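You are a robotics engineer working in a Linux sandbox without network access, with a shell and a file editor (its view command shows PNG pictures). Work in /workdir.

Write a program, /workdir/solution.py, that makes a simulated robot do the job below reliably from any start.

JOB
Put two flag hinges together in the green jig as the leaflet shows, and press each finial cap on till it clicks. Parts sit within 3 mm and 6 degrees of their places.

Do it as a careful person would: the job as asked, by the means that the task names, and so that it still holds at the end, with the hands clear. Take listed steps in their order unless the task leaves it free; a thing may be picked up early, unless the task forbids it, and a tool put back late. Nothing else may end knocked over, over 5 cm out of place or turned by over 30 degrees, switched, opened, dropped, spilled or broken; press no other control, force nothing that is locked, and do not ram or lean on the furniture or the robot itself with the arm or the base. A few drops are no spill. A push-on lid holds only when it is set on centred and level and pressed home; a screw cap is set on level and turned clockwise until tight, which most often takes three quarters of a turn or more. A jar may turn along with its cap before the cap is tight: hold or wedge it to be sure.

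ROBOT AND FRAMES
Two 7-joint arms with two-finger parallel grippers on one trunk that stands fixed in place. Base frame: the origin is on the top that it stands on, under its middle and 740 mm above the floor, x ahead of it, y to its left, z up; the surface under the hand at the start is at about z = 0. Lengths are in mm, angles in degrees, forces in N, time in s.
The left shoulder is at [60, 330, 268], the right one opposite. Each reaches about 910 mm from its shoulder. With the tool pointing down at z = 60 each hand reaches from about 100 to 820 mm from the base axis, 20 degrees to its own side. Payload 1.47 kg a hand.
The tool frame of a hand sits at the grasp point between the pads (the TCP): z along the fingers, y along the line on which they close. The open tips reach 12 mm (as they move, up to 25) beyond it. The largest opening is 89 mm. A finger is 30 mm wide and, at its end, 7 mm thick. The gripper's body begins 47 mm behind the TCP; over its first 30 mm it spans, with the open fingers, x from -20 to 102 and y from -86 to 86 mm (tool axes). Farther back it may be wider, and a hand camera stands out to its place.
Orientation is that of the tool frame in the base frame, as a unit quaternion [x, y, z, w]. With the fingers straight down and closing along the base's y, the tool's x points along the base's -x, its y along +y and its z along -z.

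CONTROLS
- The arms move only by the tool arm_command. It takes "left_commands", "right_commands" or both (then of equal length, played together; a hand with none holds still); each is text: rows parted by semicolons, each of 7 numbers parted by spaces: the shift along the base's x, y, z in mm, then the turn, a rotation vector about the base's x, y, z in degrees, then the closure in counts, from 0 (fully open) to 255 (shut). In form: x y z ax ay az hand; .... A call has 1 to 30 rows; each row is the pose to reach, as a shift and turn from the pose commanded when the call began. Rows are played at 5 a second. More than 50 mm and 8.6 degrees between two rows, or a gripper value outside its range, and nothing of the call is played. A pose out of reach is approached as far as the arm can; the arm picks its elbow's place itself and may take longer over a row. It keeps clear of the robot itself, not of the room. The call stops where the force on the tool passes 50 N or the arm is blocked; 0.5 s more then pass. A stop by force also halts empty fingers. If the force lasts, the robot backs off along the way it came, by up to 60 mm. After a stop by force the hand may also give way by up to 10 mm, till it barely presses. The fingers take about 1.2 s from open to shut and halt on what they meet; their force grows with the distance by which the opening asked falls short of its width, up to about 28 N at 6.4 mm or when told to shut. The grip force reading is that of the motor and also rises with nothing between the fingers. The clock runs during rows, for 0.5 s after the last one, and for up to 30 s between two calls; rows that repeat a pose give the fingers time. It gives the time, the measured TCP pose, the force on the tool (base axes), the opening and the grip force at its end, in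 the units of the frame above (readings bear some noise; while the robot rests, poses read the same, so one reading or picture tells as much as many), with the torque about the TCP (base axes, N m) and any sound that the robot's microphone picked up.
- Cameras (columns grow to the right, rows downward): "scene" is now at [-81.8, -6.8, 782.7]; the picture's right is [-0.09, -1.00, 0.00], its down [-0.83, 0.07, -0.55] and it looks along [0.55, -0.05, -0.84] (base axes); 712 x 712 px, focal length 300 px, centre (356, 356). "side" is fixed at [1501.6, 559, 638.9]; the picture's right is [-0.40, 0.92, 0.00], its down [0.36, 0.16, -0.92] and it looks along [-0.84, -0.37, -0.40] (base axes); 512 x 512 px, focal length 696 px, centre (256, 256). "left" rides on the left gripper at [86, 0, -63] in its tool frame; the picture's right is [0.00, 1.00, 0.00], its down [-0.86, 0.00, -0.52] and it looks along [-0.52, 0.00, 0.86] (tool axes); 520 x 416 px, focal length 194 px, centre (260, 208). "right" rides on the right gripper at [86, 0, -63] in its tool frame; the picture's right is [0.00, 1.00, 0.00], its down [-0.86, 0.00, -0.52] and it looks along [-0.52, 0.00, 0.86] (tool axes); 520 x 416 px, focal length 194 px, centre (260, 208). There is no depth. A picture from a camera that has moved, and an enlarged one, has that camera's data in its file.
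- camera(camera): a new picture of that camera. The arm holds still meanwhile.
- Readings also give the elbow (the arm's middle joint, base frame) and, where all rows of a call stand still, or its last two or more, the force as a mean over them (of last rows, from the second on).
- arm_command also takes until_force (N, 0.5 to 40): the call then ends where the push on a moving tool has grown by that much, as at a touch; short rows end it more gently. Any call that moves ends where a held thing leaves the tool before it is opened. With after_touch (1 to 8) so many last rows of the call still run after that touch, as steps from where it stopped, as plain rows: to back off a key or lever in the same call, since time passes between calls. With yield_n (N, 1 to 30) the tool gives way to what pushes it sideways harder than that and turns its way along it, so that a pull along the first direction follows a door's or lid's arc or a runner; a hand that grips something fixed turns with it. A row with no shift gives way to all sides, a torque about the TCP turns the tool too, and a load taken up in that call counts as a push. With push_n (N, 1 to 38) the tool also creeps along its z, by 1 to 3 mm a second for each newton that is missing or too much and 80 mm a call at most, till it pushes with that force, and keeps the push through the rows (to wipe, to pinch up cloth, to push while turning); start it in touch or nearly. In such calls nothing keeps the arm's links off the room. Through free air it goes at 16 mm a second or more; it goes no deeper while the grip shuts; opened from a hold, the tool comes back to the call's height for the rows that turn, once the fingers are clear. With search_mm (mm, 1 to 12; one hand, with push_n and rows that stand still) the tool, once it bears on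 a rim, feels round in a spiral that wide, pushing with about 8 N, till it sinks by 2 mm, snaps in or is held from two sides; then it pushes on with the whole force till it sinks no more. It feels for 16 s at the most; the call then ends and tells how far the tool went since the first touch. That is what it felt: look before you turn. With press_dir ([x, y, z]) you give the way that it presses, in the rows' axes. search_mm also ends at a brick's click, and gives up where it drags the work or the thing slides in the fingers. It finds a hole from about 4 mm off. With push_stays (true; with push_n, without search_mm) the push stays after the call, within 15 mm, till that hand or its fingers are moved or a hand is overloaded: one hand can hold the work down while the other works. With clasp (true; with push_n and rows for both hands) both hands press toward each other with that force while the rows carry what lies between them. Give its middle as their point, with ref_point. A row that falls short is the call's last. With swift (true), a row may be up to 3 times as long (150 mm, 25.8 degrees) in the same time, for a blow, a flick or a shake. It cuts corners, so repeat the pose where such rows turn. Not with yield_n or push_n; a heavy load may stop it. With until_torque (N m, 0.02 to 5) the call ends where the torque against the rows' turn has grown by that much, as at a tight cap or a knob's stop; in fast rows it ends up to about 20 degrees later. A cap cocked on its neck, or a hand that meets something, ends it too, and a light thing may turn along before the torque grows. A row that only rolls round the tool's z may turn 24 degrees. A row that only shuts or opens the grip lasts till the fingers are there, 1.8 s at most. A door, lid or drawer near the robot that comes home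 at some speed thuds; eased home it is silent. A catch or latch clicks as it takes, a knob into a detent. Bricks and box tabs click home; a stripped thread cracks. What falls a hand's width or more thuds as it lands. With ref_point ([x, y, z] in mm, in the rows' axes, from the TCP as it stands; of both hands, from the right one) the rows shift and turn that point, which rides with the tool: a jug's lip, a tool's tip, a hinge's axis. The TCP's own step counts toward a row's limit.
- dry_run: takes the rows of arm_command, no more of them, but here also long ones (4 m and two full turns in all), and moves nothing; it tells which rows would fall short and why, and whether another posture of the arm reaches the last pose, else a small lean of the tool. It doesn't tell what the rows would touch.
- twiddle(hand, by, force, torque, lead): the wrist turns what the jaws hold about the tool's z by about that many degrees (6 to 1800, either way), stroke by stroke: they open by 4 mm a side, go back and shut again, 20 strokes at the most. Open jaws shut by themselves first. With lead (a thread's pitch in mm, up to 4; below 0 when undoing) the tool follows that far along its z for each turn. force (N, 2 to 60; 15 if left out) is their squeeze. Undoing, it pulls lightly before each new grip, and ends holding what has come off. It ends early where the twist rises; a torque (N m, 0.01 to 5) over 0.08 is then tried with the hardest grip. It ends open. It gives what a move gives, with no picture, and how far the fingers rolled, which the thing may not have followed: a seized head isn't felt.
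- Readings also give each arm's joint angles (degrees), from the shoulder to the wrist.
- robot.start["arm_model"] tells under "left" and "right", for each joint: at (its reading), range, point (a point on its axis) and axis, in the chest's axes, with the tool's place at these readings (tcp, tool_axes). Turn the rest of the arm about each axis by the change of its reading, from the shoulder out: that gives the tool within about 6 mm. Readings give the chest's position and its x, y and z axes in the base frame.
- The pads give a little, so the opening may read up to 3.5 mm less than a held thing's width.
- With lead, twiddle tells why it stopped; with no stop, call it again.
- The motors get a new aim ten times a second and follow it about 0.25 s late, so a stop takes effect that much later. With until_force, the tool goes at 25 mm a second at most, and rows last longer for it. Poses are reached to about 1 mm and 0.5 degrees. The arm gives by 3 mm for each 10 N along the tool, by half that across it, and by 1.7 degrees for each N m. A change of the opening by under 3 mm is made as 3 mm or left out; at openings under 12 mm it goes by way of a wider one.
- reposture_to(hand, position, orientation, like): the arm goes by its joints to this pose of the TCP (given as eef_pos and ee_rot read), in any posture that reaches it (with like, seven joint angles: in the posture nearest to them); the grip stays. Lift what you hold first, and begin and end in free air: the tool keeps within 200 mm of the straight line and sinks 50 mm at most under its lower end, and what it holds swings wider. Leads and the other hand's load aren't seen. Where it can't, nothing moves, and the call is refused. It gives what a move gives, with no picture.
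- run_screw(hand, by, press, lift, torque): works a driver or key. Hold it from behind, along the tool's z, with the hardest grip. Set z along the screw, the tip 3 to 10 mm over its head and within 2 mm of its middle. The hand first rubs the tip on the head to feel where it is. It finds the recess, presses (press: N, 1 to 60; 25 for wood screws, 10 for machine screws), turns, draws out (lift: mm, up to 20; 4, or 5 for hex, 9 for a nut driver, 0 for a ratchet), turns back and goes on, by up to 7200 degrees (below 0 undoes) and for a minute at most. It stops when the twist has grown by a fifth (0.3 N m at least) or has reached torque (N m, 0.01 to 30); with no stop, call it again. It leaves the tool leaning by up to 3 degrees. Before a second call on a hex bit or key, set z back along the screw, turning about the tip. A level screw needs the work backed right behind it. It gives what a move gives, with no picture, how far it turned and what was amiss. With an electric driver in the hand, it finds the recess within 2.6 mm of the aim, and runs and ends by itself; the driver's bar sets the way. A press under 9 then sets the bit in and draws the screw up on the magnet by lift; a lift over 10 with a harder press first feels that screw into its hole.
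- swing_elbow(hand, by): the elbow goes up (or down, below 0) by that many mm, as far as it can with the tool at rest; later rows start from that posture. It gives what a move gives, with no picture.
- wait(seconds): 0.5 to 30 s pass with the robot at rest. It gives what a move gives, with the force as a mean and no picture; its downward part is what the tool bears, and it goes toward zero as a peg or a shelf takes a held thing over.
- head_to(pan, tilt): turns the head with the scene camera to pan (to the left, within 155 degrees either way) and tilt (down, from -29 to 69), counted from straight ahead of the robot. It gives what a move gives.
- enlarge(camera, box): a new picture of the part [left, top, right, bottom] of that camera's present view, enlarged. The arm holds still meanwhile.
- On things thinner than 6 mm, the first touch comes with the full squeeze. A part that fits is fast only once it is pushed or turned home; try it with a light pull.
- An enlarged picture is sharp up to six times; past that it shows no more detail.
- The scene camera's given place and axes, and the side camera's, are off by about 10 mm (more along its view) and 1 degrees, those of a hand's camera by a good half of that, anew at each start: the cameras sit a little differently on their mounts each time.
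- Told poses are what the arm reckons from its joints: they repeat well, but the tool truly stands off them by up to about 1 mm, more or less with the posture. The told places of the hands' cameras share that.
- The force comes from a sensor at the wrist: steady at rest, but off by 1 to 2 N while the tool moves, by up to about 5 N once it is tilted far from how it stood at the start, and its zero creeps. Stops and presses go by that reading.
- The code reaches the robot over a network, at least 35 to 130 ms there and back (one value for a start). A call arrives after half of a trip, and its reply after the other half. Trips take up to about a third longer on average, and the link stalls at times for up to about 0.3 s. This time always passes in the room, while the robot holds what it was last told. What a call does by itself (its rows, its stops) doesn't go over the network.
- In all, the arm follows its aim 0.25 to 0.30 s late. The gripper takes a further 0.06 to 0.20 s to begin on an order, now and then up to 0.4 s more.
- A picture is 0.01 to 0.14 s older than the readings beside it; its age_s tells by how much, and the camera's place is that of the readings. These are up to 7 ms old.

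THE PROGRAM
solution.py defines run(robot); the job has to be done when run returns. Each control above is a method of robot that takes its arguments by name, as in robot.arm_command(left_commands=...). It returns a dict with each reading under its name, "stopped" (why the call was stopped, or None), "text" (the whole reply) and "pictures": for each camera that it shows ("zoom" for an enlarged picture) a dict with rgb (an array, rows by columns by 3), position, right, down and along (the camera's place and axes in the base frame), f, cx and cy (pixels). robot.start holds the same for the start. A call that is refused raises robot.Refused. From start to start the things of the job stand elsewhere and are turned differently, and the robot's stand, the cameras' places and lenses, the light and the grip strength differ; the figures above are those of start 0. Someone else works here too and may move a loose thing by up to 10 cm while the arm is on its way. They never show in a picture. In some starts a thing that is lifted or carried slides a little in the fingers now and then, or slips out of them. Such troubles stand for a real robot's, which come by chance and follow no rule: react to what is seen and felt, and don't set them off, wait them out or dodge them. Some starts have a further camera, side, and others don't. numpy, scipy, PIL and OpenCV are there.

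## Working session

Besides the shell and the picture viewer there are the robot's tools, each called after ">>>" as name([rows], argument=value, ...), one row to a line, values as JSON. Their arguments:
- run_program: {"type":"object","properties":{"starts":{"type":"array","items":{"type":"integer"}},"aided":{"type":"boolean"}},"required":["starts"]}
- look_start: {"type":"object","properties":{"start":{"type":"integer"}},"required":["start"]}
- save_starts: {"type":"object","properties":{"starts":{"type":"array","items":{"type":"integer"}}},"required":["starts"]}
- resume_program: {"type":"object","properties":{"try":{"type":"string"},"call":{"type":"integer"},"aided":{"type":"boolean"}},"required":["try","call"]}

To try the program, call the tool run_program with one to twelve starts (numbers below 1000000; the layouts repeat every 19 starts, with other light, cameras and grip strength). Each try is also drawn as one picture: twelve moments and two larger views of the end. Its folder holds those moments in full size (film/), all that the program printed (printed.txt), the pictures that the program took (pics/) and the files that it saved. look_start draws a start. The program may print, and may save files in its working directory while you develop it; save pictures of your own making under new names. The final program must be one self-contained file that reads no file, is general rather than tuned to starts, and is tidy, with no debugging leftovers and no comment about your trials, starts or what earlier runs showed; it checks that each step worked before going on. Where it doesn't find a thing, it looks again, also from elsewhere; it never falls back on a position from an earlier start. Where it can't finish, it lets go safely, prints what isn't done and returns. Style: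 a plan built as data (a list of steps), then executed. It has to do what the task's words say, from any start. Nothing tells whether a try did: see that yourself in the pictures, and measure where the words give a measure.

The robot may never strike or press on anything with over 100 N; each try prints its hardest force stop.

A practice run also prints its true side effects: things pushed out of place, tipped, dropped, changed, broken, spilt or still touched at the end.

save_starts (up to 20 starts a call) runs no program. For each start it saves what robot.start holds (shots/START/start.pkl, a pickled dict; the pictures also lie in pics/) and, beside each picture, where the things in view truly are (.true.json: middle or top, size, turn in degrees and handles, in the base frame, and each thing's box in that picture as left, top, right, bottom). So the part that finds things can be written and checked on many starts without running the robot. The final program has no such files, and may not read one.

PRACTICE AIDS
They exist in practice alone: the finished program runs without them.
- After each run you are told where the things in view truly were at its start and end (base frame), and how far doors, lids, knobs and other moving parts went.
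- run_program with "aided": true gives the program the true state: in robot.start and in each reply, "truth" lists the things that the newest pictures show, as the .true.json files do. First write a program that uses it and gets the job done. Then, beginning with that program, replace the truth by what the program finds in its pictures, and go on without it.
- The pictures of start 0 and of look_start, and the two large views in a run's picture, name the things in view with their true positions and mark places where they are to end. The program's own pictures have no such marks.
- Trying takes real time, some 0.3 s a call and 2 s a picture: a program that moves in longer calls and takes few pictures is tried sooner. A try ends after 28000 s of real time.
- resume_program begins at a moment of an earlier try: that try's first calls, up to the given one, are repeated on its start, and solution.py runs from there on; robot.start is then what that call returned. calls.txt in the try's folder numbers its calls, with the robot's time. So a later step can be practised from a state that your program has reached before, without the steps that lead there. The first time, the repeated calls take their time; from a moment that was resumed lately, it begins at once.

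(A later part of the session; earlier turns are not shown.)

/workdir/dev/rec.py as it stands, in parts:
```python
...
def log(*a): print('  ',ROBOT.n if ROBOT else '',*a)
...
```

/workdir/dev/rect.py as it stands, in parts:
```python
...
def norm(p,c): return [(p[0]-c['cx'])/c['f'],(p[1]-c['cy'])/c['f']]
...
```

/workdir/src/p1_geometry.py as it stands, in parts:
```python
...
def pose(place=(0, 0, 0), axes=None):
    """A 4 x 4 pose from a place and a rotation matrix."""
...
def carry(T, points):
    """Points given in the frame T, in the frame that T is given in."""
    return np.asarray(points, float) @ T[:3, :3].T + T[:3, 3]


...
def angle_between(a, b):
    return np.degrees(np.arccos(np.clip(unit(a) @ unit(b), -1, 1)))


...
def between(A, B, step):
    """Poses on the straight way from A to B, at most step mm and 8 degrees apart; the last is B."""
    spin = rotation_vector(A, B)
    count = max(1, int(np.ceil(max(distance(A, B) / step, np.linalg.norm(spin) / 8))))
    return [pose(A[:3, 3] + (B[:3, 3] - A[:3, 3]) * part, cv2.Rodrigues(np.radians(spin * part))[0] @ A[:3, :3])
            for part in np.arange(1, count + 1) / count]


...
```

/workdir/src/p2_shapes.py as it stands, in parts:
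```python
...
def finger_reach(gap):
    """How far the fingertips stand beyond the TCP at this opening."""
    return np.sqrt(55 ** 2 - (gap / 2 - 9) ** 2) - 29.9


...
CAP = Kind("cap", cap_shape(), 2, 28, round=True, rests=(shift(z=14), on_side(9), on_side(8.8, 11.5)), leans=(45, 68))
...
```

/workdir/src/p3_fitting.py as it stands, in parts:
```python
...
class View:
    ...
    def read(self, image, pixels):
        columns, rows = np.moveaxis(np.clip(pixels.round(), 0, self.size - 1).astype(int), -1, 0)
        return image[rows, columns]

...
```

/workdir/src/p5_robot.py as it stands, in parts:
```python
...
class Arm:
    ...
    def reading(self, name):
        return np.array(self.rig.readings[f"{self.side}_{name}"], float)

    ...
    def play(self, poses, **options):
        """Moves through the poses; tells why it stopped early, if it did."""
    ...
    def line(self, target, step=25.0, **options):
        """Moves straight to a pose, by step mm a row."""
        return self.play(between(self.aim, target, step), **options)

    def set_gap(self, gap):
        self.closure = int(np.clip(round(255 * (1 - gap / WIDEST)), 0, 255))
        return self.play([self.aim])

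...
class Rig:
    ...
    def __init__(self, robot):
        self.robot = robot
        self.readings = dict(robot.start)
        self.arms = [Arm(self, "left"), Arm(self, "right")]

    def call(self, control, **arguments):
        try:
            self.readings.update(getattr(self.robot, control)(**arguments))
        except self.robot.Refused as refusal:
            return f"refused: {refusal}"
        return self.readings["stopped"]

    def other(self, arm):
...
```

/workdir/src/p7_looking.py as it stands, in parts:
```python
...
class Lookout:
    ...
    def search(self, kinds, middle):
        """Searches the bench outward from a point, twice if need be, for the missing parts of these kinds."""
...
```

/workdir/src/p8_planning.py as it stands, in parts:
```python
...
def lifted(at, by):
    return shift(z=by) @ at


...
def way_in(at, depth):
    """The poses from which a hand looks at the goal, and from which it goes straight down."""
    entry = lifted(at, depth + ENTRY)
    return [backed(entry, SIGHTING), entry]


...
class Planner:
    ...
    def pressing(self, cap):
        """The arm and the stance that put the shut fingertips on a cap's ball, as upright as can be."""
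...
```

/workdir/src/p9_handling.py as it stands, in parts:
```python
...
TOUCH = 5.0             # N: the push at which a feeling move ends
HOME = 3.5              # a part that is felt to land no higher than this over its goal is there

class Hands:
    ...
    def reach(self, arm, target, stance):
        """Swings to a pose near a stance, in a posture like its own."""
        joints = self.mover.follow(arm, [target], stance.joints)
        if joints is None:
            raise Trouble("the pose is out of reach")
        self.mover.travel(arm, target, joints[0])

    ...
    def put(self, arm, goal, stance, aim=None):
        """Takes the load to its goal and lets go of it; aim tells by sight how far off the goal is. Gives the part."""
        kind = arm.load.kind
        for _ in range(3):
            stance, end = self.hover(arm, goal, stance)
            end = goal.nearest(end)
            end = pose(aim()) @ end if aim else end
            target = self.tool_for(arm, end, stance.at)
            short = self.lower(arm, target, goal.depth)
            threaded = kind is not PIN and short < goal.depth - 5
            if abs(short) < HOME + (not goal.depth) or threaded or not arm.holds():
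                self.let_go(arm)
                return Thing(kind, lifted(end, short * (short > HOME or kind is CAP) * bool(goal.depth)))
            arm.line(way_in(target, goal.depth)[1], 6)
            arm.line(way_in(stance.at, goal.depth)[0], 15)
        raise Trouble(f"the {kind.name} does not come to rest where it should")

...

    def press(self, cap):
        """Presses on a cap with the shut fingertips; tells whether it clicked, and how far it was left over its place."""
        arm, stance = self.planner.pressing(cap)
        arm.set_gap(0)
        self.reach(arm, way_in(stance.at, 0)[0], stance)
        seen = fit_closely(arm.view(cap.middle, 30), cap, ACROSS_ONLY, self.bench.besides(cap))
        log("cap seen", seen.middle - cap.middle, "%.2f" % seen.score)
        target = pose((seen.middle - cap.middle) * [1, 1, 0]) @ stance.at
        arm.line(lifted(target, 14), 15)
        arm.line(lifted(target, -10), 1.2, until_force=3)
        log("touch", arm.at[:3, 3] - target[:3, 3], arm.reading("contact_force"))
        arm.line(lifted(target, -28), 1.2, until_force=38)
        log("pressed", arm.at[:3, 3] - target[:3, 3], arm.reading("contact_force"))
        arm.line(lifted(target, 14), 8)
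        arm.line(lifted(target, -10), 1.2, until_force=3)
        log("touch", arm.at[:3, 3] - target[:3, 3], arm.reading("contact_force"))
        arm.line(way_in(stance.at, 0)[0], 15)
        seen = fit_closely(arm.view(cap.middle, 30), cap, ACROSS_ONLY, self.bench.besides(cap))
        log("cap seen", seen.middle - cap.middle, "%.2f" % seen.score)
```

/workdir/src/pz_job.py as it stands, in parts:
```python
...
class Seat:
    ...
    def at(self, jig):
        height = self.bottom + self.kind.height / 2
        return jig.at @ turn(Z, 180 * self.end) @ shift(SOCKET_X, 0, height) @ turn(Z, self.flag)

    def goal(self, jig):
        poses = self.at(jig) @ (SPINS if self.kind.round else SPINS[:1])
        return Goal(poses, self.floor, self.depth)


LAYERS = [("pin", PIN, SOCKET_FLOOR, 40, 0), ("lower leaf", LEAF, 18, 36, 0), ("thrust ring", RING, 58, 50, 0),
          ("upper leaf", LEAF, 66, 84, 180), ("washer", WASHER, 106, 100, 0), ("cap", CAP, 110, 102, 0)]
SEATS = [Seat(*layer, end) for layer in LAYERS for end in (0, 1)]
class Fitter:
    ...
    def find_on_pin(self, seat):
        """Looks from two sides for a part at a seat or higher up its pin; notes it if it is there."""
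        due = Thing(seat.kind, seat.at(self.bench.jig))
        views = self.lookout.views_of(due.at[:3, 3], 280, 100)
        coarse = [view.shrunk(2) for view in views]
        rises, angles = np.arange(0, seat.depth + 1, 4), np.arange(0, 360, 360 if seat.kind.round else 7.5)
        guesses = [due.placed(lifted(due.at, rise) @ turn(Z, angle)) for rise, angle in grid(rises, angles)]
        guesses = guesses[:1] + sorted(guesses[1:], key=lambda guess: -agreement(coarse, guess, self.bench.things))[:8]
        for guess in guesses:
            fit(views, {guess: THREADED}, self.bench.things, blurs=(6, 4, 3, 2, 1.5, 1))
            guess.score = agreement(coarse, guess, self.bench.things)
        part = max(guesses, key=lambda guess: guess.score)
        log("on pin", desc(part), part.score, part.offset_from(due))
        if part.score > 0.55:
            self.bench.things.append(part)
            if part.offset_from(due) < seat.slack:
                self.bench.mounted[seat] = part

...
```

```bash
cd /workdir; cat src/p6_motion.py src/p7_looking.py; sed -n '/^class Bench/,$p' src/p4_finding.py
```

```text
# ---------------------------------------------------------------- moving clear of things

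SPARE = 22.0            # the room that a hand keeps on its way through the air
HIGH = 500.0            # a TCP height from which a hand overlooks all that stands on the table


@lru_cache(maxsize=64)
def hand_cloud(gap):
    return Cloud(*hand_points(gap))


def hand_points(gap):
    fingers = np.concatenate([carry(at, FINGER.skin(5)) for at in finger_frames(gap)])
    return (fingers, 0.0), (gripper_shape(gap).skin(10), 4.0), (BRACKET.skin(7), 2.0)


class Mover:
    """Finds postures and ways that keep an arm clear of the things on the bench, and goes them."""

    def __init__(self, rig, bench):
        self.rig, self.bench = rig, bench
        self.working = list(rig.arms)                           # the arms that are not parked
        self.parked = {arm: arm.body() for arm in rig.arms}     # each arm where it rests
        self.shoulders = [obstacle(Shape(1).tube(118, -55, 60).tube(70, -110, 0), pose(arm.chain.shoulder))
                          for arm in rig.arms]

    def obstacles(self, arm):
        """All that is in this arm's way while the other one is parked."""
        return [*TRUNK, HEAD, *self.parked[self.rig.other(arm)], *self.bench.things]

    def hand_room(self, arm, cloud, poses, enough):
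        return cloud.room(np.asarray(poses), [*self.shoulders, *self.obstacles(arm)], enough)

    def link_room(self, arm, joints):
        """The room round beads all along the arm, for each posture."""
        spine = arm.chain.spine(joints)
        beads = np.concatenate([spine[:1], *(spine[:-1] + np.diff(spine, axis=0) * k / 3 for k in (1, 2, 3))])
        return np.minimum(clearance(beads, self.obstacles(arm), 100), 100).T - LINK_RADIUS

    def postures(self, arm, poses, costs):
        """Those poses that the arm can take, the cheapest first: pose, joints and cost."""
        within = np.linalg.norm(poses[:, :3] @ [0, 0, -247, 1] - arm.chain.shoulder, axis=1) < 720
        poses, costs = poses[within], costs[within]
        if not len(poses):
            return
        for swings in ((0,), (-45, 45), (-85, 85)):
            every = np.concatenate([poses] * len(swings))
            joints, reached = arm.chain.solve(every, np.concatenate([arm.chain.seeds(poses, s) for s in swings]))
            if not reached.any():
                continue
            every, joints = every[reached], joints[reached]
            room = self.link_room(arm, joints).min(1)
            margin = np.minimum(joints - arm.chain.low, arm.chain.high - joints).min(1)
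            total = (np.tile(costs, len(swings))[reached] + np.abs(joints - arm.joints).max(1) / 120
                     + np.abs(joints[:, 2]) / 30 + np.maximum(15 - margin, 0) / 8 + np.maximum(35 - room, 0) / 10)
            for i in np.argsort(total):
                if room[i] > 14:
                    yield every[i], joints[i], total[i]

    def follow(self, arm, poses, joints):
        """The postures for poses near one that the arm takes with these joints; None if one is out of reach."""
        found, reached = arm.chain.solve(np.asarray(poses), np.tile(joints, (len(poses), 1)))
        good = reached.all() and np.abs(found - joints).max() < 60 and self.link_room(arm, found).min() > 10
        return found if good else None

    def is_clear(self, arm, cloud, stops):
        """Whether the way by the joints through these postures is clear."""
        joints = np.concatenate([np.linspace(a, b, int((np.abs(b - a) / [2, 2, 2, 2, 4, 4, 6]).max()) + 2)
                                 for a, b in zip(stops, stops[1:])])
        room = self.link_room(arm, joints)
        if (room < np.minimum(np.minimum(room[0], room[-1]) - 2, SPARE)).any():
            return False
        poses = arm.chain.forward(joints)[0]
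        gone = np.cumsum(np.linalg.norm(np.diff(poses[:, :3, 3], axis=0, prepend=poses[:1, :3, 3]), axis=1))
        room = self.hand_room(arm, cloud, poses, SPARE + 10)
        first, last = (min(0.7 * end, end - 1) for end in room[[0, -1]])
        return (room >= np.minimum(np.minimum(first + 0.1 * gone, last + 0.1 * (gone[-1] - gone)), SPARE)).all()

    def raised(self, arm, joints, height, stiff=2):
        """A posture like this one with the hand at least so high, drawn in where it has to be."""
        at = arm.chain.forward(joints[None])[0][0]
        if at[2, 3] > height - 20:
            return []
        inward = unit((arm.chain.shoulder - at[:3, 3]) * [1, 1, 0])
        poses = np.array([pose((height - at[2, 3]) * Z + drawn * inward) @ at for drawn in (0, 50, -50, 120, -120)])
        found, reached = arm.chain.solve(poses, np.tile(joints, (len(poses), 1)), stiff)
        return list(found[reached][:1])

    @staticmethod
    def facing(arm, joints):
        return heading(arm.chain.forward(joints[None])[1][0, 5] - arm.chain.shoulder)

    @staticmethod
    def upright(arm, facing, roll):
        """The posture that faces this way with the hand high, drawn in and pointing down."""
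        return np.array([np.clip(facing, -160, 160) * arm.chain.axes[0, 2], -34, 0, 111, 0, 103, roll])

    def ways(self, arm, start, goal):
        """Ways from one posture to another, the lowest first."""
        for height in (0, 150, 200, 250, 320, 390, 460):
            up, down = self.raised(arm, start, height), self.raised(arm, goal, height)
            if up or down or not height:
                yield [start, *up, *down, goal]
        for first, last in itertools.product((0, 250, 400), repeat=2):
            up, down = self.raised(arm, start, first), self.raised(arm, goal, last)
            yield [start, *up, *(self.upright(arm, self.facing(arm, q), q[6]) for q in (start, goal)), *down, goal]

    def go(self, arm, target, joints):
        """Takes the hand through the air to a pose, in about this posture."""
        groups = list(hand_points(round(arm.gap)))
        if arm.load:
            groups.append((carry(arm.load.at, arm.load.shape.skin(8)), 0.0))
        cloud = Cloud(*groups)
        stops = next((way for way in self.ways(arm, arm.joints, joints) if self.is_clear(arm, cloud, way)), None)
        if stops is None:
            raise Trouble(f"the {arm.side} arm has no clear way")
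        hops = [hop for a, b in zip(stops, stops[1:]) for hop in np.linspace(a, b, int(abs(b - a)[0] / 80) + 2)[1:]]
        for hop in hops:
            stopped = arm.swing(hop, target if hop is hops[-1] else arm.chain.forward(hop[None])[0][0])
            if stopped:
                raise Trouble(f"the {arm.side} arm stopped on its way: {stopped}")

    def take_posture(self, arm, joints):
        self.go(arm, arm.chain.forward(joints[None])[0][0], joints)

    def roll(self, arm, angle):
        """Turns the last joint alone."""
        if abs(angle - arm.joints[6]) > 10:
            self.take_posture(arm, np.append(arm.joints[:6], angle))

    def rise(self, arm):
        """Lifts a hand over all that may stand on the table, with no turn of the shoulder."""
        for joints in self.raised(arm, arm.joints, HIGH, stiff=0):
            self.take_posture(arm, joints)
        self.parked[arm] = arm.body()

    def park(self, arm):
        """Rests an arm high up, turned as far to its own side as there is room."""
        if arm not in self.working:
            return
        needed = min(self.link_room(arm, arm.joints[None]).min(), SPARE)
        for facing in np.sign(arm.chain.shoulder[1]) * np.array([100, 75, 50, 30, 10, -10]):
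            joints = self.upright(arm, facing, np.clip(arm.joints[6], -90, 90))
            with suppress(Trouble):
                if self.link_room(arm, joints[None]).min() >= needed:
                    self.take_posture(arm, joints)
                    break
        self.working.remove(arm)
        self.parked[arm] = arm.body()

    def travel(self, arm, target, joints):
        """Parks the other arm and takes this one to a pose."""
        self.park(self.rig.other(arm))
        self.working = [arm]
        self.go(arm, target, joints)

    def lookouts(self, arm, point, away, shun):
        """Poses from which the hand's camera sees a point from so far, with what each costs."""
        sights = [(turn(Z, azimuth) @ turn(Y, lean))[:3, 2] for lean, count in ((0, 1), (18, 6), (34, 8), (50, 10))
                  for azimuth in np.arange(count) * 360 / count]
        poses, costs = [], []
        for sight in sights:
            eye = point + away * sight
            ring = point + 30 * sight + 25 * np.array([X, -X, Y, -Y, 0 * X])
            hidden = np.any([thing.hides(ring, eye) for thing in self.obstacles(arm)], 0).mean()
            stale = sum(angle_between(sight, old - point) < 20 for old in shun)
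            for spin in range(0, 360, 45):
                poses.append(frame(eye, -sight, turn(Z, spin)[:3, 0]) @ turn(Y, 8) @ pose(-arm.camera[:3, 3]))
                costs.append(angle_between(sight, Z) / 10 + 12 * hidden + 6 * stale)
        poses, costs = np.array(poses), np.array(costs)
        clear = self.hand_room(arm, hand_cloud(round(arm.gap)), poses, SPARE + 1) > SPARE
        return poses[clear], costs[clear] + 3 * (arm not in self.working)

    def face(self, point, away, shun=(), arms=()):
        """Brings a hand's camera to bear on a point, if it can from elsewhere than the eyes to shun."""
        options = [(cost, arm, target, joints) for arm in arms or self.rig.arms for target, joints, cost in
                   itertools.islice(self.postures(arm, *self.lookouts(arm, point, away, shun)), 2)]
        for _, arm, target, joints in sorted(options, key=lambda option: option[0]):
            with suppress(Trouble):
                self.travel(arm, target, joints)
                return arm
        raise Trouble("no camera can be brought to bear on the place")


# ---------------------------------------------------------------- looking round

SURVEY_RANGE, TILE = 470.0, 180.0       # how far off the bench is searched, and the radius of one picture


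class Lookout:
    """Takes the cameras round the bench and keeps what is known of it up to date."""

    def __init__(self, mover):
        self.mover, self.rig, self.bench = mover, mover.rig, mover.bench
        self.examined = set()

    def calibrate(self, arm):
        """Learns from its fingers how a hand's camera sits."""
        for roll in (arm.joints[6], 0, 80, -80):
            self.mover.roll(arm, roll)
            views, fingers = [], []
            for gap in (22, WIDEST):
                arm.set_gap(gap)
                for at in finger_frames(arm.gap):
                    views.append(arm.in_hand(arm.view(carry(arm.at @ at, (0, 3, -20)), 36), []))
                    fingers.append(obstacle(FINGER, at))
            if fit_mount(views, fingers) > 0.7:
                return
            arm.mount.error = np.eye(4)
        raise Trouble(f"the {arm.side} camera does not make out its fingers")

    def all_round(self, arm):
        """Views to all sides from where a hand is."""
        views = []
        for roll in np.copysign(125, arm.joints[6]) * np.array([1, 0, -1]):
            self.mover.roll(arm, roll)
            views.append(arm.view())
        return views

    def note_fixtures(self, views):
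        """Adds the fixtures that are not known yet and show in these views; gives the new boards."""
        if self.bench.missing([JIG]):
            jig = self.bench.find_fixture(views, JIG, 250 * X, 650)
            if not jig:
                return []
            self.bench.things.append(jig)
        known = self.bench.all(*BOARDS)
        for kind in self.bench.missing([LEAFLET]) + [PIN_BOARD] * (len(BOARDS) - len(known)):
            self.bench.things += filter(None, [self.bench.find_fixture(views, kind, self.bench.jig.middle, 560)])
        return [board for board in self.bench.all(*BOARDS) if board not in known]

    def find_fixtures(self, views):
        """Finds the fixtures in these views, or else from elsewhere; gives the new boards."""
        boards = self.note_fixtures(views) if views else []
        for point in ((400, 0, 0), (350, 350, 0), (350, -350, 0), (650, 200, 0), (650, -200, 0)):
            if len(self.bench.all(*FIXTURES)) < len(FIXTURES):
                with suppress(Trouble):
                    views = views[-5:] + [self.mover.face(np.array(point), 560).view()]
                    boards += self.note_fixtures(views)
        return boards

    def views_of(self, point, away, radius, count=2, arms=()):
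        """Views of a place from different sides, by one hand."""
        views = []
        for _ in range(count):
            arms = [self.mover.face(point, away, [view.eye for view in views], arms)]
            views.append(arms[0].view(point, radius))
        return views

    def true_up(self, arm):
        """Learns from the jig just where a hand's camera points."""
        jig = self.bench.jig
        views = self.views_of(jig.middle, 420, 160, 3, [arm])
        trial, before = jig.placed(jig.at), arm.mount.error
        fit(views, {trial: ON_TOP_NEARLY}, self.bench.all(LEAFLET), {arm.mount: SWIVEL},
            blurs=(8, 6, 5, 4, 3, 3, 2, 2, 1.5, 1.5, 1, 1))
        if agreement(views, trial, self.bench.all(LEAFLET)) < 0.45:
            arm.mount.error = before
        else:
            jig.at = level_poses(np.array([[*trial.at[:2, 3], heading(trial.at[:, 0])]]))[0]

    def inspect(self, board):
        views = self.views_of(board.middle, 420, 160)
        self.bench.identify(views, board)
        self.bench.update(views)

    def get_bearings(self):
        """Finds the fixtures before an arm swings, and sets up both cameras."""
        for arm in self.rig.arms:
            self.mover.rise(arm)
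        for arm in self.rig.arms:
            self.calibrate(arm)
        boards = self.find_fixtures([view for arm in self.rig.arms for view in self.all_round(arm)])
        if self.bench.missing([JIG]):
            raise Trouble("the green jig is not to be seen")
        for arm in sorted(self.rig.arms, key=lambda arm: -np.linalg.norm(arm.chain.shoulder - self.bench.jig.middle)):
            with suppress(Trouble):
                self.true_up(arm)
        for board in boards:
            with suppress(Trouble):
                self.inspect(board)

    def overlooks(self, arm, point):
        """Whether a hand's camera has a good view of the bench round a point."""
        whole = arm.whole_view()
        around = point + grid((-110, 0, 110), (-110, 0, 110), (0,))
        return angle_between(whole.eye - point, Z) < 36 and whole.sees(around, self.bench.all(LEAFLET)).all()

    def comb(self, stations, kinds, away):
        """Looks at each station from two sides till no part of these kinds is missing."""
        pending = [(station, []) for station in stations]
        while pending and self.bench.missing(kinds):
            first, earlier = pending[0]
            try:
                arm = self.mover.face(first, away, [view.eye for view in earlier])
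            except Trouble:
                pending.pop(0)
                continue
            eye = arm.whole_view().eye
            for station, views in pending[:8]:
                fresh = all(angle_between(view.eye - station, eye - station) > 15 for view in views)
                if self.bench.missing(kinds) and (station is first or fresh and self.overlooks(arm, station)):
                    views.append(arm.view(station, TILE))
                    if len(views) == 2:
                        self.bench.update(views)
            pending = [entry for entry in pending if len(entry[1]) < 2]

    def search(self, kinds, middle):
        """Searches the bench outward from a point, twice if need be, for the missing parts of these kinds."""
        if len(self.bench.all(*BOARDS)) < len(BOARDS):
            for board in self.find_fixtures([]):
                self.inspect(board)
        for along, across, away in ((5, 3, SURVEY_RANGE), (6, 4, 0.8 * SURVEY_RANGE), (7, 3, SURVEY_RANGE)):
            ticks = (205 * (np.arange(count) - (count - 1) / 2) for count in (along, across))
            stations = carry(self.bench.jig.at, grid(*ticks, (10,)))
            self.comb(sorted(stations, key=lambda station: np.linalg.norm(station - middle)), kinds, away)

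    def examine(self, part):
        """Takes a close look at a part and at what is round it."""
        self.examined.add(part)
        with suppress(Trouble):
            self.bench.update(self.views_of(part.middle, 290, 125), part)
        log("examined", desc(part), part in self.bench.things)

    def doubtful(self):
        """The parts that were not made out well from afar."""
        return [part for part in self.bench.loose(*PARTS)
                if part not in self.examined and (0 < part.score < 2 * PART_SEEN or part.kind is CAP or part.at[2, 2] < 0.999)]

    def take_stock(self, kinds, middle):
        """Makes sure of where the parts of these kinds are, searching outward from a point for those that are not known."""
        for _ in range(3):
            self.search(kinds, middle)
            if self.bench.missing(kinds):
                return
            for part in sorted(self.doubtful(), key=lambda part: -part.shape.radius):
                if part in self.bench.things:
                    self.examine(part)
            if not self.bench.missing(kinds):
                return
class Bench:
    """What is known of the things on the table."""

    def __init__(self):
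        self.things = []
        self.mounted = {}       # seat -> the part that sits there

    def all(self, *kinds):
        return [thing for thing in self.things if thing.kind in kinds]

    def loose(self, *kinds):
        return [part for part in self.all(*kinds) if part not in self.mounted.values()]

    def besides(self, thing):
        return [other for other in self.things if other is not thing]

    def missing(self, kinds):
        return [kind for kind in kinds if len(self.all(kind)) < kind.count]

    @property
    def jig(self):
        return self.all(JIG)[0]

    def depth_on_pin(self, part):
        """How far down a pin in the jig a part is; 0 if it is on none."""
        for pin in self.mounted.values():
            if pin.kind is PIN and np.linalg.norm((part.at - pin.at)[:2, 3]) < 5:
                return max(PIN_TIP - part.lowest, 0)
        return 0

    @contextmanager
    def supposing(self, without=(), also=()):
        """For a while, the bench as it would be without some things and with some others."""
        things = self.things
        self.things = [thing for thing in things if thing not in without] + list(also)
        try:
            yield
        finally:
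            self.things = things

    def find_fixture(self, views, kind, middle, reach):
        """The fixture of this kind that the views bear out best, apart from those that are known; or None."""
        found = []
        for guess in locate(views, kind, middle, reach):
            fit(views, {guess: ON_TOP}, self.things, blurs=(6, 5, 4, 3, 2, 1.5, 1))
            foot = carry(guess.at, guess.shape.skin(20)) * [1, 1, 0] + Z
            guess.score = agreement(views, guess, self.things) * np.clip(guess.score / 0.5, 0, 1)
            if guess.score > FIXTURE_SEEN and (clearance(foot, self.all(*FIXTURES), 1) < 0).mean() < 0.03:
                found.append(guess)
        return max(found, key=lambda guess: guess.score, default=None)

    def identify(self, views, board):
        """Tells from its pegs and holes which board this is, and which way round."""
        guesses = [Thing(kind, board.at @ turn(Z, spin)) for kind in BOARDS for spin in (0, 180)]
        with self.supposing(without=[board]):
            for guess in guesses:
                fit(views, {guess: ON_TOP}, self.things, blurs=(6, 4, 3, 2, 1.5, 1))
                guess.score = agreement(views, guess, self.things)
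        best = max(guesses, key=lambda guess: guess.score)
        board.kind, board.at = best.kind, best.at

    def settle(self, part, way, reach):
        """Moves a part by up to reach mm along a downward way, or back, to where it rests on the table or a top."""
        points = carry(part.at, part.shape.skin(4))
        falls = [-points[:, 2].min() / way[2]]
        for top in self.all(*TOPS):
            plate = top.shape.solids[0]
            depths = (2 * plate.half[2] - points[:, 2]) / way[2]
            over = plate.clearance(carry(inverse(top.at), points + depths[:, None] * way - 2 * Z)) < -1.5
            falls.append(depths[over].min(initial=np.inf))
        part.at = pose(way * min((fall for fall in falls if abs(fall) < reach), default=0)) @ part.at

    def guesses(self, strays, point, kind):
        """Poses round a point in which a part would roughly match the stray edges of one view."""
        view = strays.view
        edge_map = EdgeMap(view, point, 2.2 * kind.shape.radius + 20, strays.known)
        for group in attitudes(kind):
            parts = [Thing(kind, at) for at in group]
            place = view.on_level(view.project(point), parts[0].middle[2]) * [1, 1, 0]
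            matches = [edge_map.slide(part.placed(pose(place) @ part.at), 0.9 * kind.shape.radius) for part in parts]
            peaks = [match for i, match in enumerate(matches)
                     if match.score >= max(0.2, matches[i - 1].score, matches[(i + 1) % len(matches)].score)]
            for match in sorted(peaks, key=lambda peak: -peak.score)[:2]:
                self.settle(match, unit(match.middle - view.eye), 40)
                yield match

    def best_of(self, evidence, candidates):
        """Fits the candidates to the views; gives the one that accounts best for their stray edges, or None."""
        if not candidates:
            return None
        views = [strays.view for strays in evidence]
        near = [thing for thing in self.things if thing.clearance(candidates[0].middle[None])[0] < 200]
        coarse = [view.shrunk(view.scale(candidates[0].middle) / 1.2) for view in views]
        for part in candidates:
            fit(coarse, {part: RESTING}, near, blurs=(2.5, 1.6, 1))
        candidates = [part for part in candidates if any(has_its_colour(view, part) for view in coarse)]
        candidates = sorted(candidates, key=lambda part: -agreement(coarse, part, near))[:8]

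        def weigh(part, freedom):
            fit(views, {part: freedom}, near, blurs=(3, 2, 1.5, 1, 0.8, 0.8))
            part.score = np.mean([strays.merit(part, near) for strays in evidence]) / part.shape.radius
            return part.score

        found = []
        for part in sorted(candidates, key=lambda part: -weigh(part, FREE))[:3]:
            flat = part.placed(squared_up(part, 25))
            self.settle(flat, unit(part.middle - np.mean([view.eye for view in views], 0)), 10)
            weigh(flat, ON_TOP)
            part.at, part.score = squared_up(part, 0), LEANING * part.score
            self.settle(part, -Z, 4)
            may_be_flat = not is_leaning(flat) and is_borne(flat, near)
            found += [flat] * may_be_flat + [part] * bool(not may_be_flat or part.offset_from(flat) > 3)
        return max((part for part in found if part.score > PART_SEEN and fits_in(part, near)),
                   key=lambda part: part.score, default=None)

    def check_fixtures(self, views):
        for leaflet in self.all(LEAFLET):
            fit(views, {leaflet: (2, 2, 1e-4, 1e-4, 1e-4, 0.1)}, self.things)
        for board in self.all(*BOARDS):
            if in_plain_view(views, board, (), 0.6):
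                fit(views, {board: ON_TOP}, self.things)
                if agreement(views, board, self.things) < FIXTURE_SEEN:
                    self.things.remove(board)

    def check_nests(self, views):
        """Sees which holes and pegs hold a part; gives those parts."""
        nested = []
        for top, kind in itertools.product(self.all(*TOPS), PARTS):
            for nest in NESTS.get((top.kind, kind), ()):
                part = Thing(kind, top.at @ pose(nest))
                known = [other for other in self.all(kind) if distance(other.at, part.at) < 6]
                others = [thing for thing in self.things if thing not in known]
                if in_plain_view(views, part, others, 0.6) and not set(known) & {*self.mounted.values()}:
                    fit(views, {part: NESTED if kind is PIN else SLIDING}, others)
                    there = agreement(views, part, others) > 0.5 and any(has_its_colour(view, part) for view in views)
                    known = [part] * bool(there)
                    self.things = others + known
                nested += known
        return nested

    def check_part(self, views, part, afresh):
        """Measures a part again, if asked afresh with no regard to how it seemed to lie; forgets it if it is gone."""
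        self.things.remove(part)
        evidence = [Strays(view, self.things) for view in views]
        guesses = self.guesses(evidence[0], part.middle, part.kind) if afresh else ()
        found = self.best_of(evidence, [part.placed(part.at), *guesses])
        if found:
            part.at, part.score = found.at, found.score
            self.things.append(part)

    def discover(self, views):
        """Adds the parts that account for stray edges."""
        evidence = [Strays(view, self.things) for view in views]
        for first, point in [(i, point) for i, strays in enumerate(evidence) for point in strays.crowds()[:12]]:
            if min(strays.length_round(point) for strays in evidence) > 25:
                kinds = dict.fromkeys([LEAF, RING, CAP, *self.missing(PARTS)])
                guesses = [guess for kind in kinds for guess in self.guesses(evidence[first], point, kind)]
                part = self.best_of(evidence, guesses)
                if part and in_plain_view(views, part, self.things, 0.6):
                    self.things.append(part)
                    evidence = [Strays(view, self.things) for view in views]

    def update(self, views, doubted=None):
        """Brings what is known of one place up to date with views of it from different sides."""
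        self.check_fixtures(views)
        nested = self.check_nests(views)
        for part in self.loose(*PARTS):
            if part not in nested and in_plain_view(views, part, self.things, 0.4 if part is doubted else 0.85):
                self.check_part(views, part, part is doubted)
        self.discover(views)
```

```bash
cd /workdir; python3 - <<'E'
import re
def sub(path,a,b,n=1):
    s=open(path).read(); assert s.count(a)>=1,(path,a); open(path,'w').write(s.replace(a,b,n))
p='src/p5_robot.py'
sub(p,'''    def set_gap(self, gap):''','''    def bear_on(self, step):
        """Shifts the aim of a hand that leans on something, and so stands off its aim."""
        aim = pose(step) @ self.aim
        stopped = self.play([aim])
        self.aim = self.at if stopped else aim
        return stopped

    def set_gap(self, gap):''')
sub(p,'''        self.readings = dict(robot.start)
''','''        self.readings = dict(robot.start)
        self.clicks = 0         # how many it has heard
''')
sub(p,'''            return f"refused: {refusal}"
''','''            return f"refused: {refusal}"
        self.clicks += bool(re.search("heard:.*(snap|click)", self.readings["text"]))
''')
p='src/p9_handling.py'
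s=open(p).read()
s=s[:s.index('    def press(self, cap):')]+'''    @staticmethod
    def bear_down(arm):
        """Pushes harder step by step till a click is heard, and holds the fingertips on their spot as the arm gives."""
        tip, clicks, first = finger_reach(0) * Z, arm.rig.clicks, arm.aim
        spot, idle = carry(arm.at, tip), arm.reading("contact_force")[2]
        for _ in range(26):
            drift, give = carry(arm.at, tip) - spot, carry(arm.aim, tip) - carry(arm.at, tip)
            deeper = np.clip((FIRM + idle - arm.reading("contact_force")[2]) / 3, 0, 2)
            sideways = (deeper * give / max(-give[2], 5) - 0.8 * drift) * [1, 1, 0]
            log("bear", drift, arm.reading("contact_force"), arm.rig.clicks)
            if arm.rig.clicks > clicks or np.linalg.norm(drift[:2]) > 4 or arm.bear_on(sideways - deeper * Z):
                break
        arm.line(first, 6)

    def press(self, cap):
        """Presses on a cap with the shut fingertips; tells whether they felt it."""
        arm, stance = self.planner.pressing(cap)
        self.planner.failures.append(stance.at)
        start, entry = way_in(stance.at, 0)
        arm.set_gap(0)
        self.reach(arm, start, stance)
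        arm.line(entry, 15)
        felt = arm.line(lifted(stance.at, -6), 1.2, until_force=3)
        log("touch", arm.at[:3, 3] - stance.at[:3, 3], "tilt %.0f" % angle_between(stance.at[:3, 2], -Z))
        if felt:
            self.bear_down(arm)
        arm.play(between(arm.aim, entry, 6) + between(entry, start, 15))
        return bool(felt)
'''
s=s.replace('''HOME = 3.5 ''','''FIRM = 40.0             # N: the hardest push on a cap
HOME = 3.5 ''')
s=s.replace("short * (short > HOME or kind is CAP) * bool(goal.depth)","short * (short > HOME) * bool(goal.depth)")
open(p,'w').write(s)
p='src/pz_job.py'
sub(p,'''    @property
    def slack(self):
        """How far off a part may be and yet be there; a cap stands high till it is pressed."""
        return 10 if self.kind is CAP else HOME

''','')
sub(p,'seat.slack','HOME',5)
sub(p,'("cap", CAP, 110, 102, 0)','("cap", CAP, 112, 102, 0)')
E
cat src/p0_head.py; grep -n "def has_its_colour" -A16 src/p4_finding.py; grep -n "def in_plain_view" -A10 src/p4_finding.py; grep -n "def agreement" -A16 src/p3_fitting.py;  grep -n "def fit_closely" -A16 src/p3_fitting.py; grep -n "^class Thing" -A42 src/p1_geometry.py; sed -n '/^class Kind/,$p' src/p2_shapes.py
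```

```text
"""Puts two flag hinges together in the green jig."""

import itertools
from contextlib import contextmanager, suppress
from dataclasses import dataclass, replace
from functools import cached_property, lru_cache

import cv2
import numpy as np
from scipy.spatial.transform import Rotation
80:def has_its_colour(view, part):
81-    """A washer is brass, a cap black, and the rest steel."""
82-    covered = view.silhouette([part])
83-    width = 2 * int(8 * view.scale(part.middle)) + 1
84-    around = cv2.dilate(covered, np.ones((width, width))) - covered
85-    inside, outside = (np.log(view.rgb[(mask > 0) & view.free] + 8.0) for mask in (covered, around))
86-    if not len(inside) or not len(outside):
87-        return False
88-    brass = np.percentile(inside[:, 1] - inside[:, 2], 55) > 0.45
89-    light = np.percentile(inside.mean(1), 60 if part.kind is CAP else 92) - np.median(outside.mean(1))
90-    return brass == (part.kind is WASHER) and (light < 0.05 if part.kind is CAP else light > -0.1)
91-
92-
93-def fits_in(part, others):
94-    """Whether a part can be where it seems to be: on something, and not in it."""
95-    points = carry(part.at, part.shape.skin(4))
96-    room = clearance(points, others, 6)
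146:def in_plain_view(views, thing, others, share=0.7):
147-    points = carry(thing.at, thing.shape.skin(4 * thing.shape.spacing))
148-    points = points[points[:, 2] >= np.median(points[:, 2])]
149-    return all(view.sees(points, view.screens(thing, others)).mean() > share for view in views)
150-
151-
152-def up_at_rest(part):
153-    """The direction that would point up if a part lay in the nearest attitude of rest."""
154-    ups = [part.at[:3, :3] @ (rest[2, :3] * [1, flip, flip])
155-           for rest, flip in itertools.product(part.kind.rests, (1, -1)[:1 + part.kind.reversible])]
156-    return max(ups, key=lambda up: up[2])
158:def agreement(views, thing, others=()):
159-    """The share of a thing's edges that the views bear out; low where little of it is in view."""
160-    met, shown = np.sum([view.support(thing, others) for view in views], 0)
161-    return met / max(shown, 0.8 * thing.shape.radius * len(views) ** 0.5)
162-
163-
164-FREE = (20, 20, 20, 20, 20, 20)
165-ACROSS = (5, 5, 1e-4, 0.2, 0.2, 5)
166-ACROSS_ONLY = (5, 5, 1e-4, 1e-4, 1e-4, 1e-4)
167-IN_FINGERS = (3, 0.3, 3, 0.5, 5, 0.5)
168-THREADED = (0.1, 0.1, 5, 1e-4, 1e-4, 10)
169-NESTED = (1, 1, 1e-4, 1, 1, 1e-4)
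170-RESTING = (20, 20, 3, 6, 6, 20)
171-SIDEWAYS = (1e-4, 0.1, 1e-4, 1e-4, 1e-4, 1e-4)
172-SWIVEL = (1e-4, 1e-4, 1e-4, 0.3, 0.3, 0.3)
173-SLIDING = (20, 20, 1e-4, 1e-4, 1e-4, 1e-4)
174-ON_TOP = (20, 20, 1e-4, 1e-4, 1e-4, 10)
223:def fit_closely(view, thing, freedom, others=()):
224-    """A thing as a close view shows it, from a few millimetres off. One view tells little along its own sight."""
225-    axes = frame(view.eye, view.rays(view.size / 2), view.at[:3, 0]) if freedom in (ACROSS, ACROSS_ONLY) else np.eye(4)
226-    seen, scale = thing.placed(thing.at), view.scale(thing.middle)
227-    for density, blurs in ((1.6, (4, 3, 2, 1.2)), (6, (3, 2, 1.5, 1, 1))):
228-        fit([view.shrunk(scale / density)], {seen: freedom}, others, blurs=blurs, axes=axes[:3, :3])
229-    seen.score = agreement([view.shrunk(scale / 2.5)], seen, others)
230-    return seen
231-
232-
233-def fit_mount(views, fingers):
234-    """Finds how a hand's camera sits from views of its fingers; tells how well they then agree."""
235-    mount, ticks = views[0].mount, np.arange(-13.0, 13.1)
236-    shifts, scores = grid(ticks, ticks, 1.5 * ticks), 0
237-    for view, thing in zip(views, fingers):
238-        points, _, normals, _ = (column[::3] for column in view.outline(thing))
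239-        pixels = view.project(points - (shifts @ view.at[:3, :3].T)[:, None])
261:class Thing:
262-    kind: Kind
263-    at: np.ndarray
264-    score: float = 0.0
265-
266-    @property
267-    def shape(self):
268-        return self.kind.shape
269-
270-    @property
271-    def middle(self):
272-        return carry(self.at, self.shape.bounds.at[:3, 3])
273-
274-    @property
275-    def lowest(self):
276-        return carry(self.at, self.shape.skin(4))[:, 2].min()
277-
278-    def offset_from(self, other):
279-        """How far the ends of a part's axis, and its middle, are at the most from those of another."""
280-        marks = np.array([-0.5 * Z, 0.5 * Z]) * max(self.kind.height, 20)
281-        mine, theirs = carry(self.at, marks), carry(other.at, marks)
282-        ends = min(np.linalg.norm(mine - theirs[::way], axis=1).max() for way in (1, -1)[:1 + self.kind.reversible])
283-        return max(ends, np.linalg.norm(self.middle - other.middle))
284-
285-    def placed(self, at):
286-        return Thing(self.kind, at, self.score)
287-
288-    def clearance(self, points):
289-        return self.shape.clearance(carry(inverse(self.at), points))
290-
291-    def hides(self, points, eye, grow=0.5):
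292-        rays, middle = eye - points, self.middle
293-        along = np.clip(((middle - points) * rays).sum(1) / (rays * rays).sum(1), 0, 1)
294-        near = np.linalg.norm(points + along[:, None] * rays - middle, axis=1) < self.shape.radius + grow
295-        if near.any():
296-            local = inverse(self.at)
297-            near[near] = self.shape.hides(carry(local, points[near]), carry(local, eye), grow)
298-        return near
299-
300-
301-def obstacle(shape, at=np.eye(4)):
302-    return Thing(Kind("robot", shape), at)
303-
```

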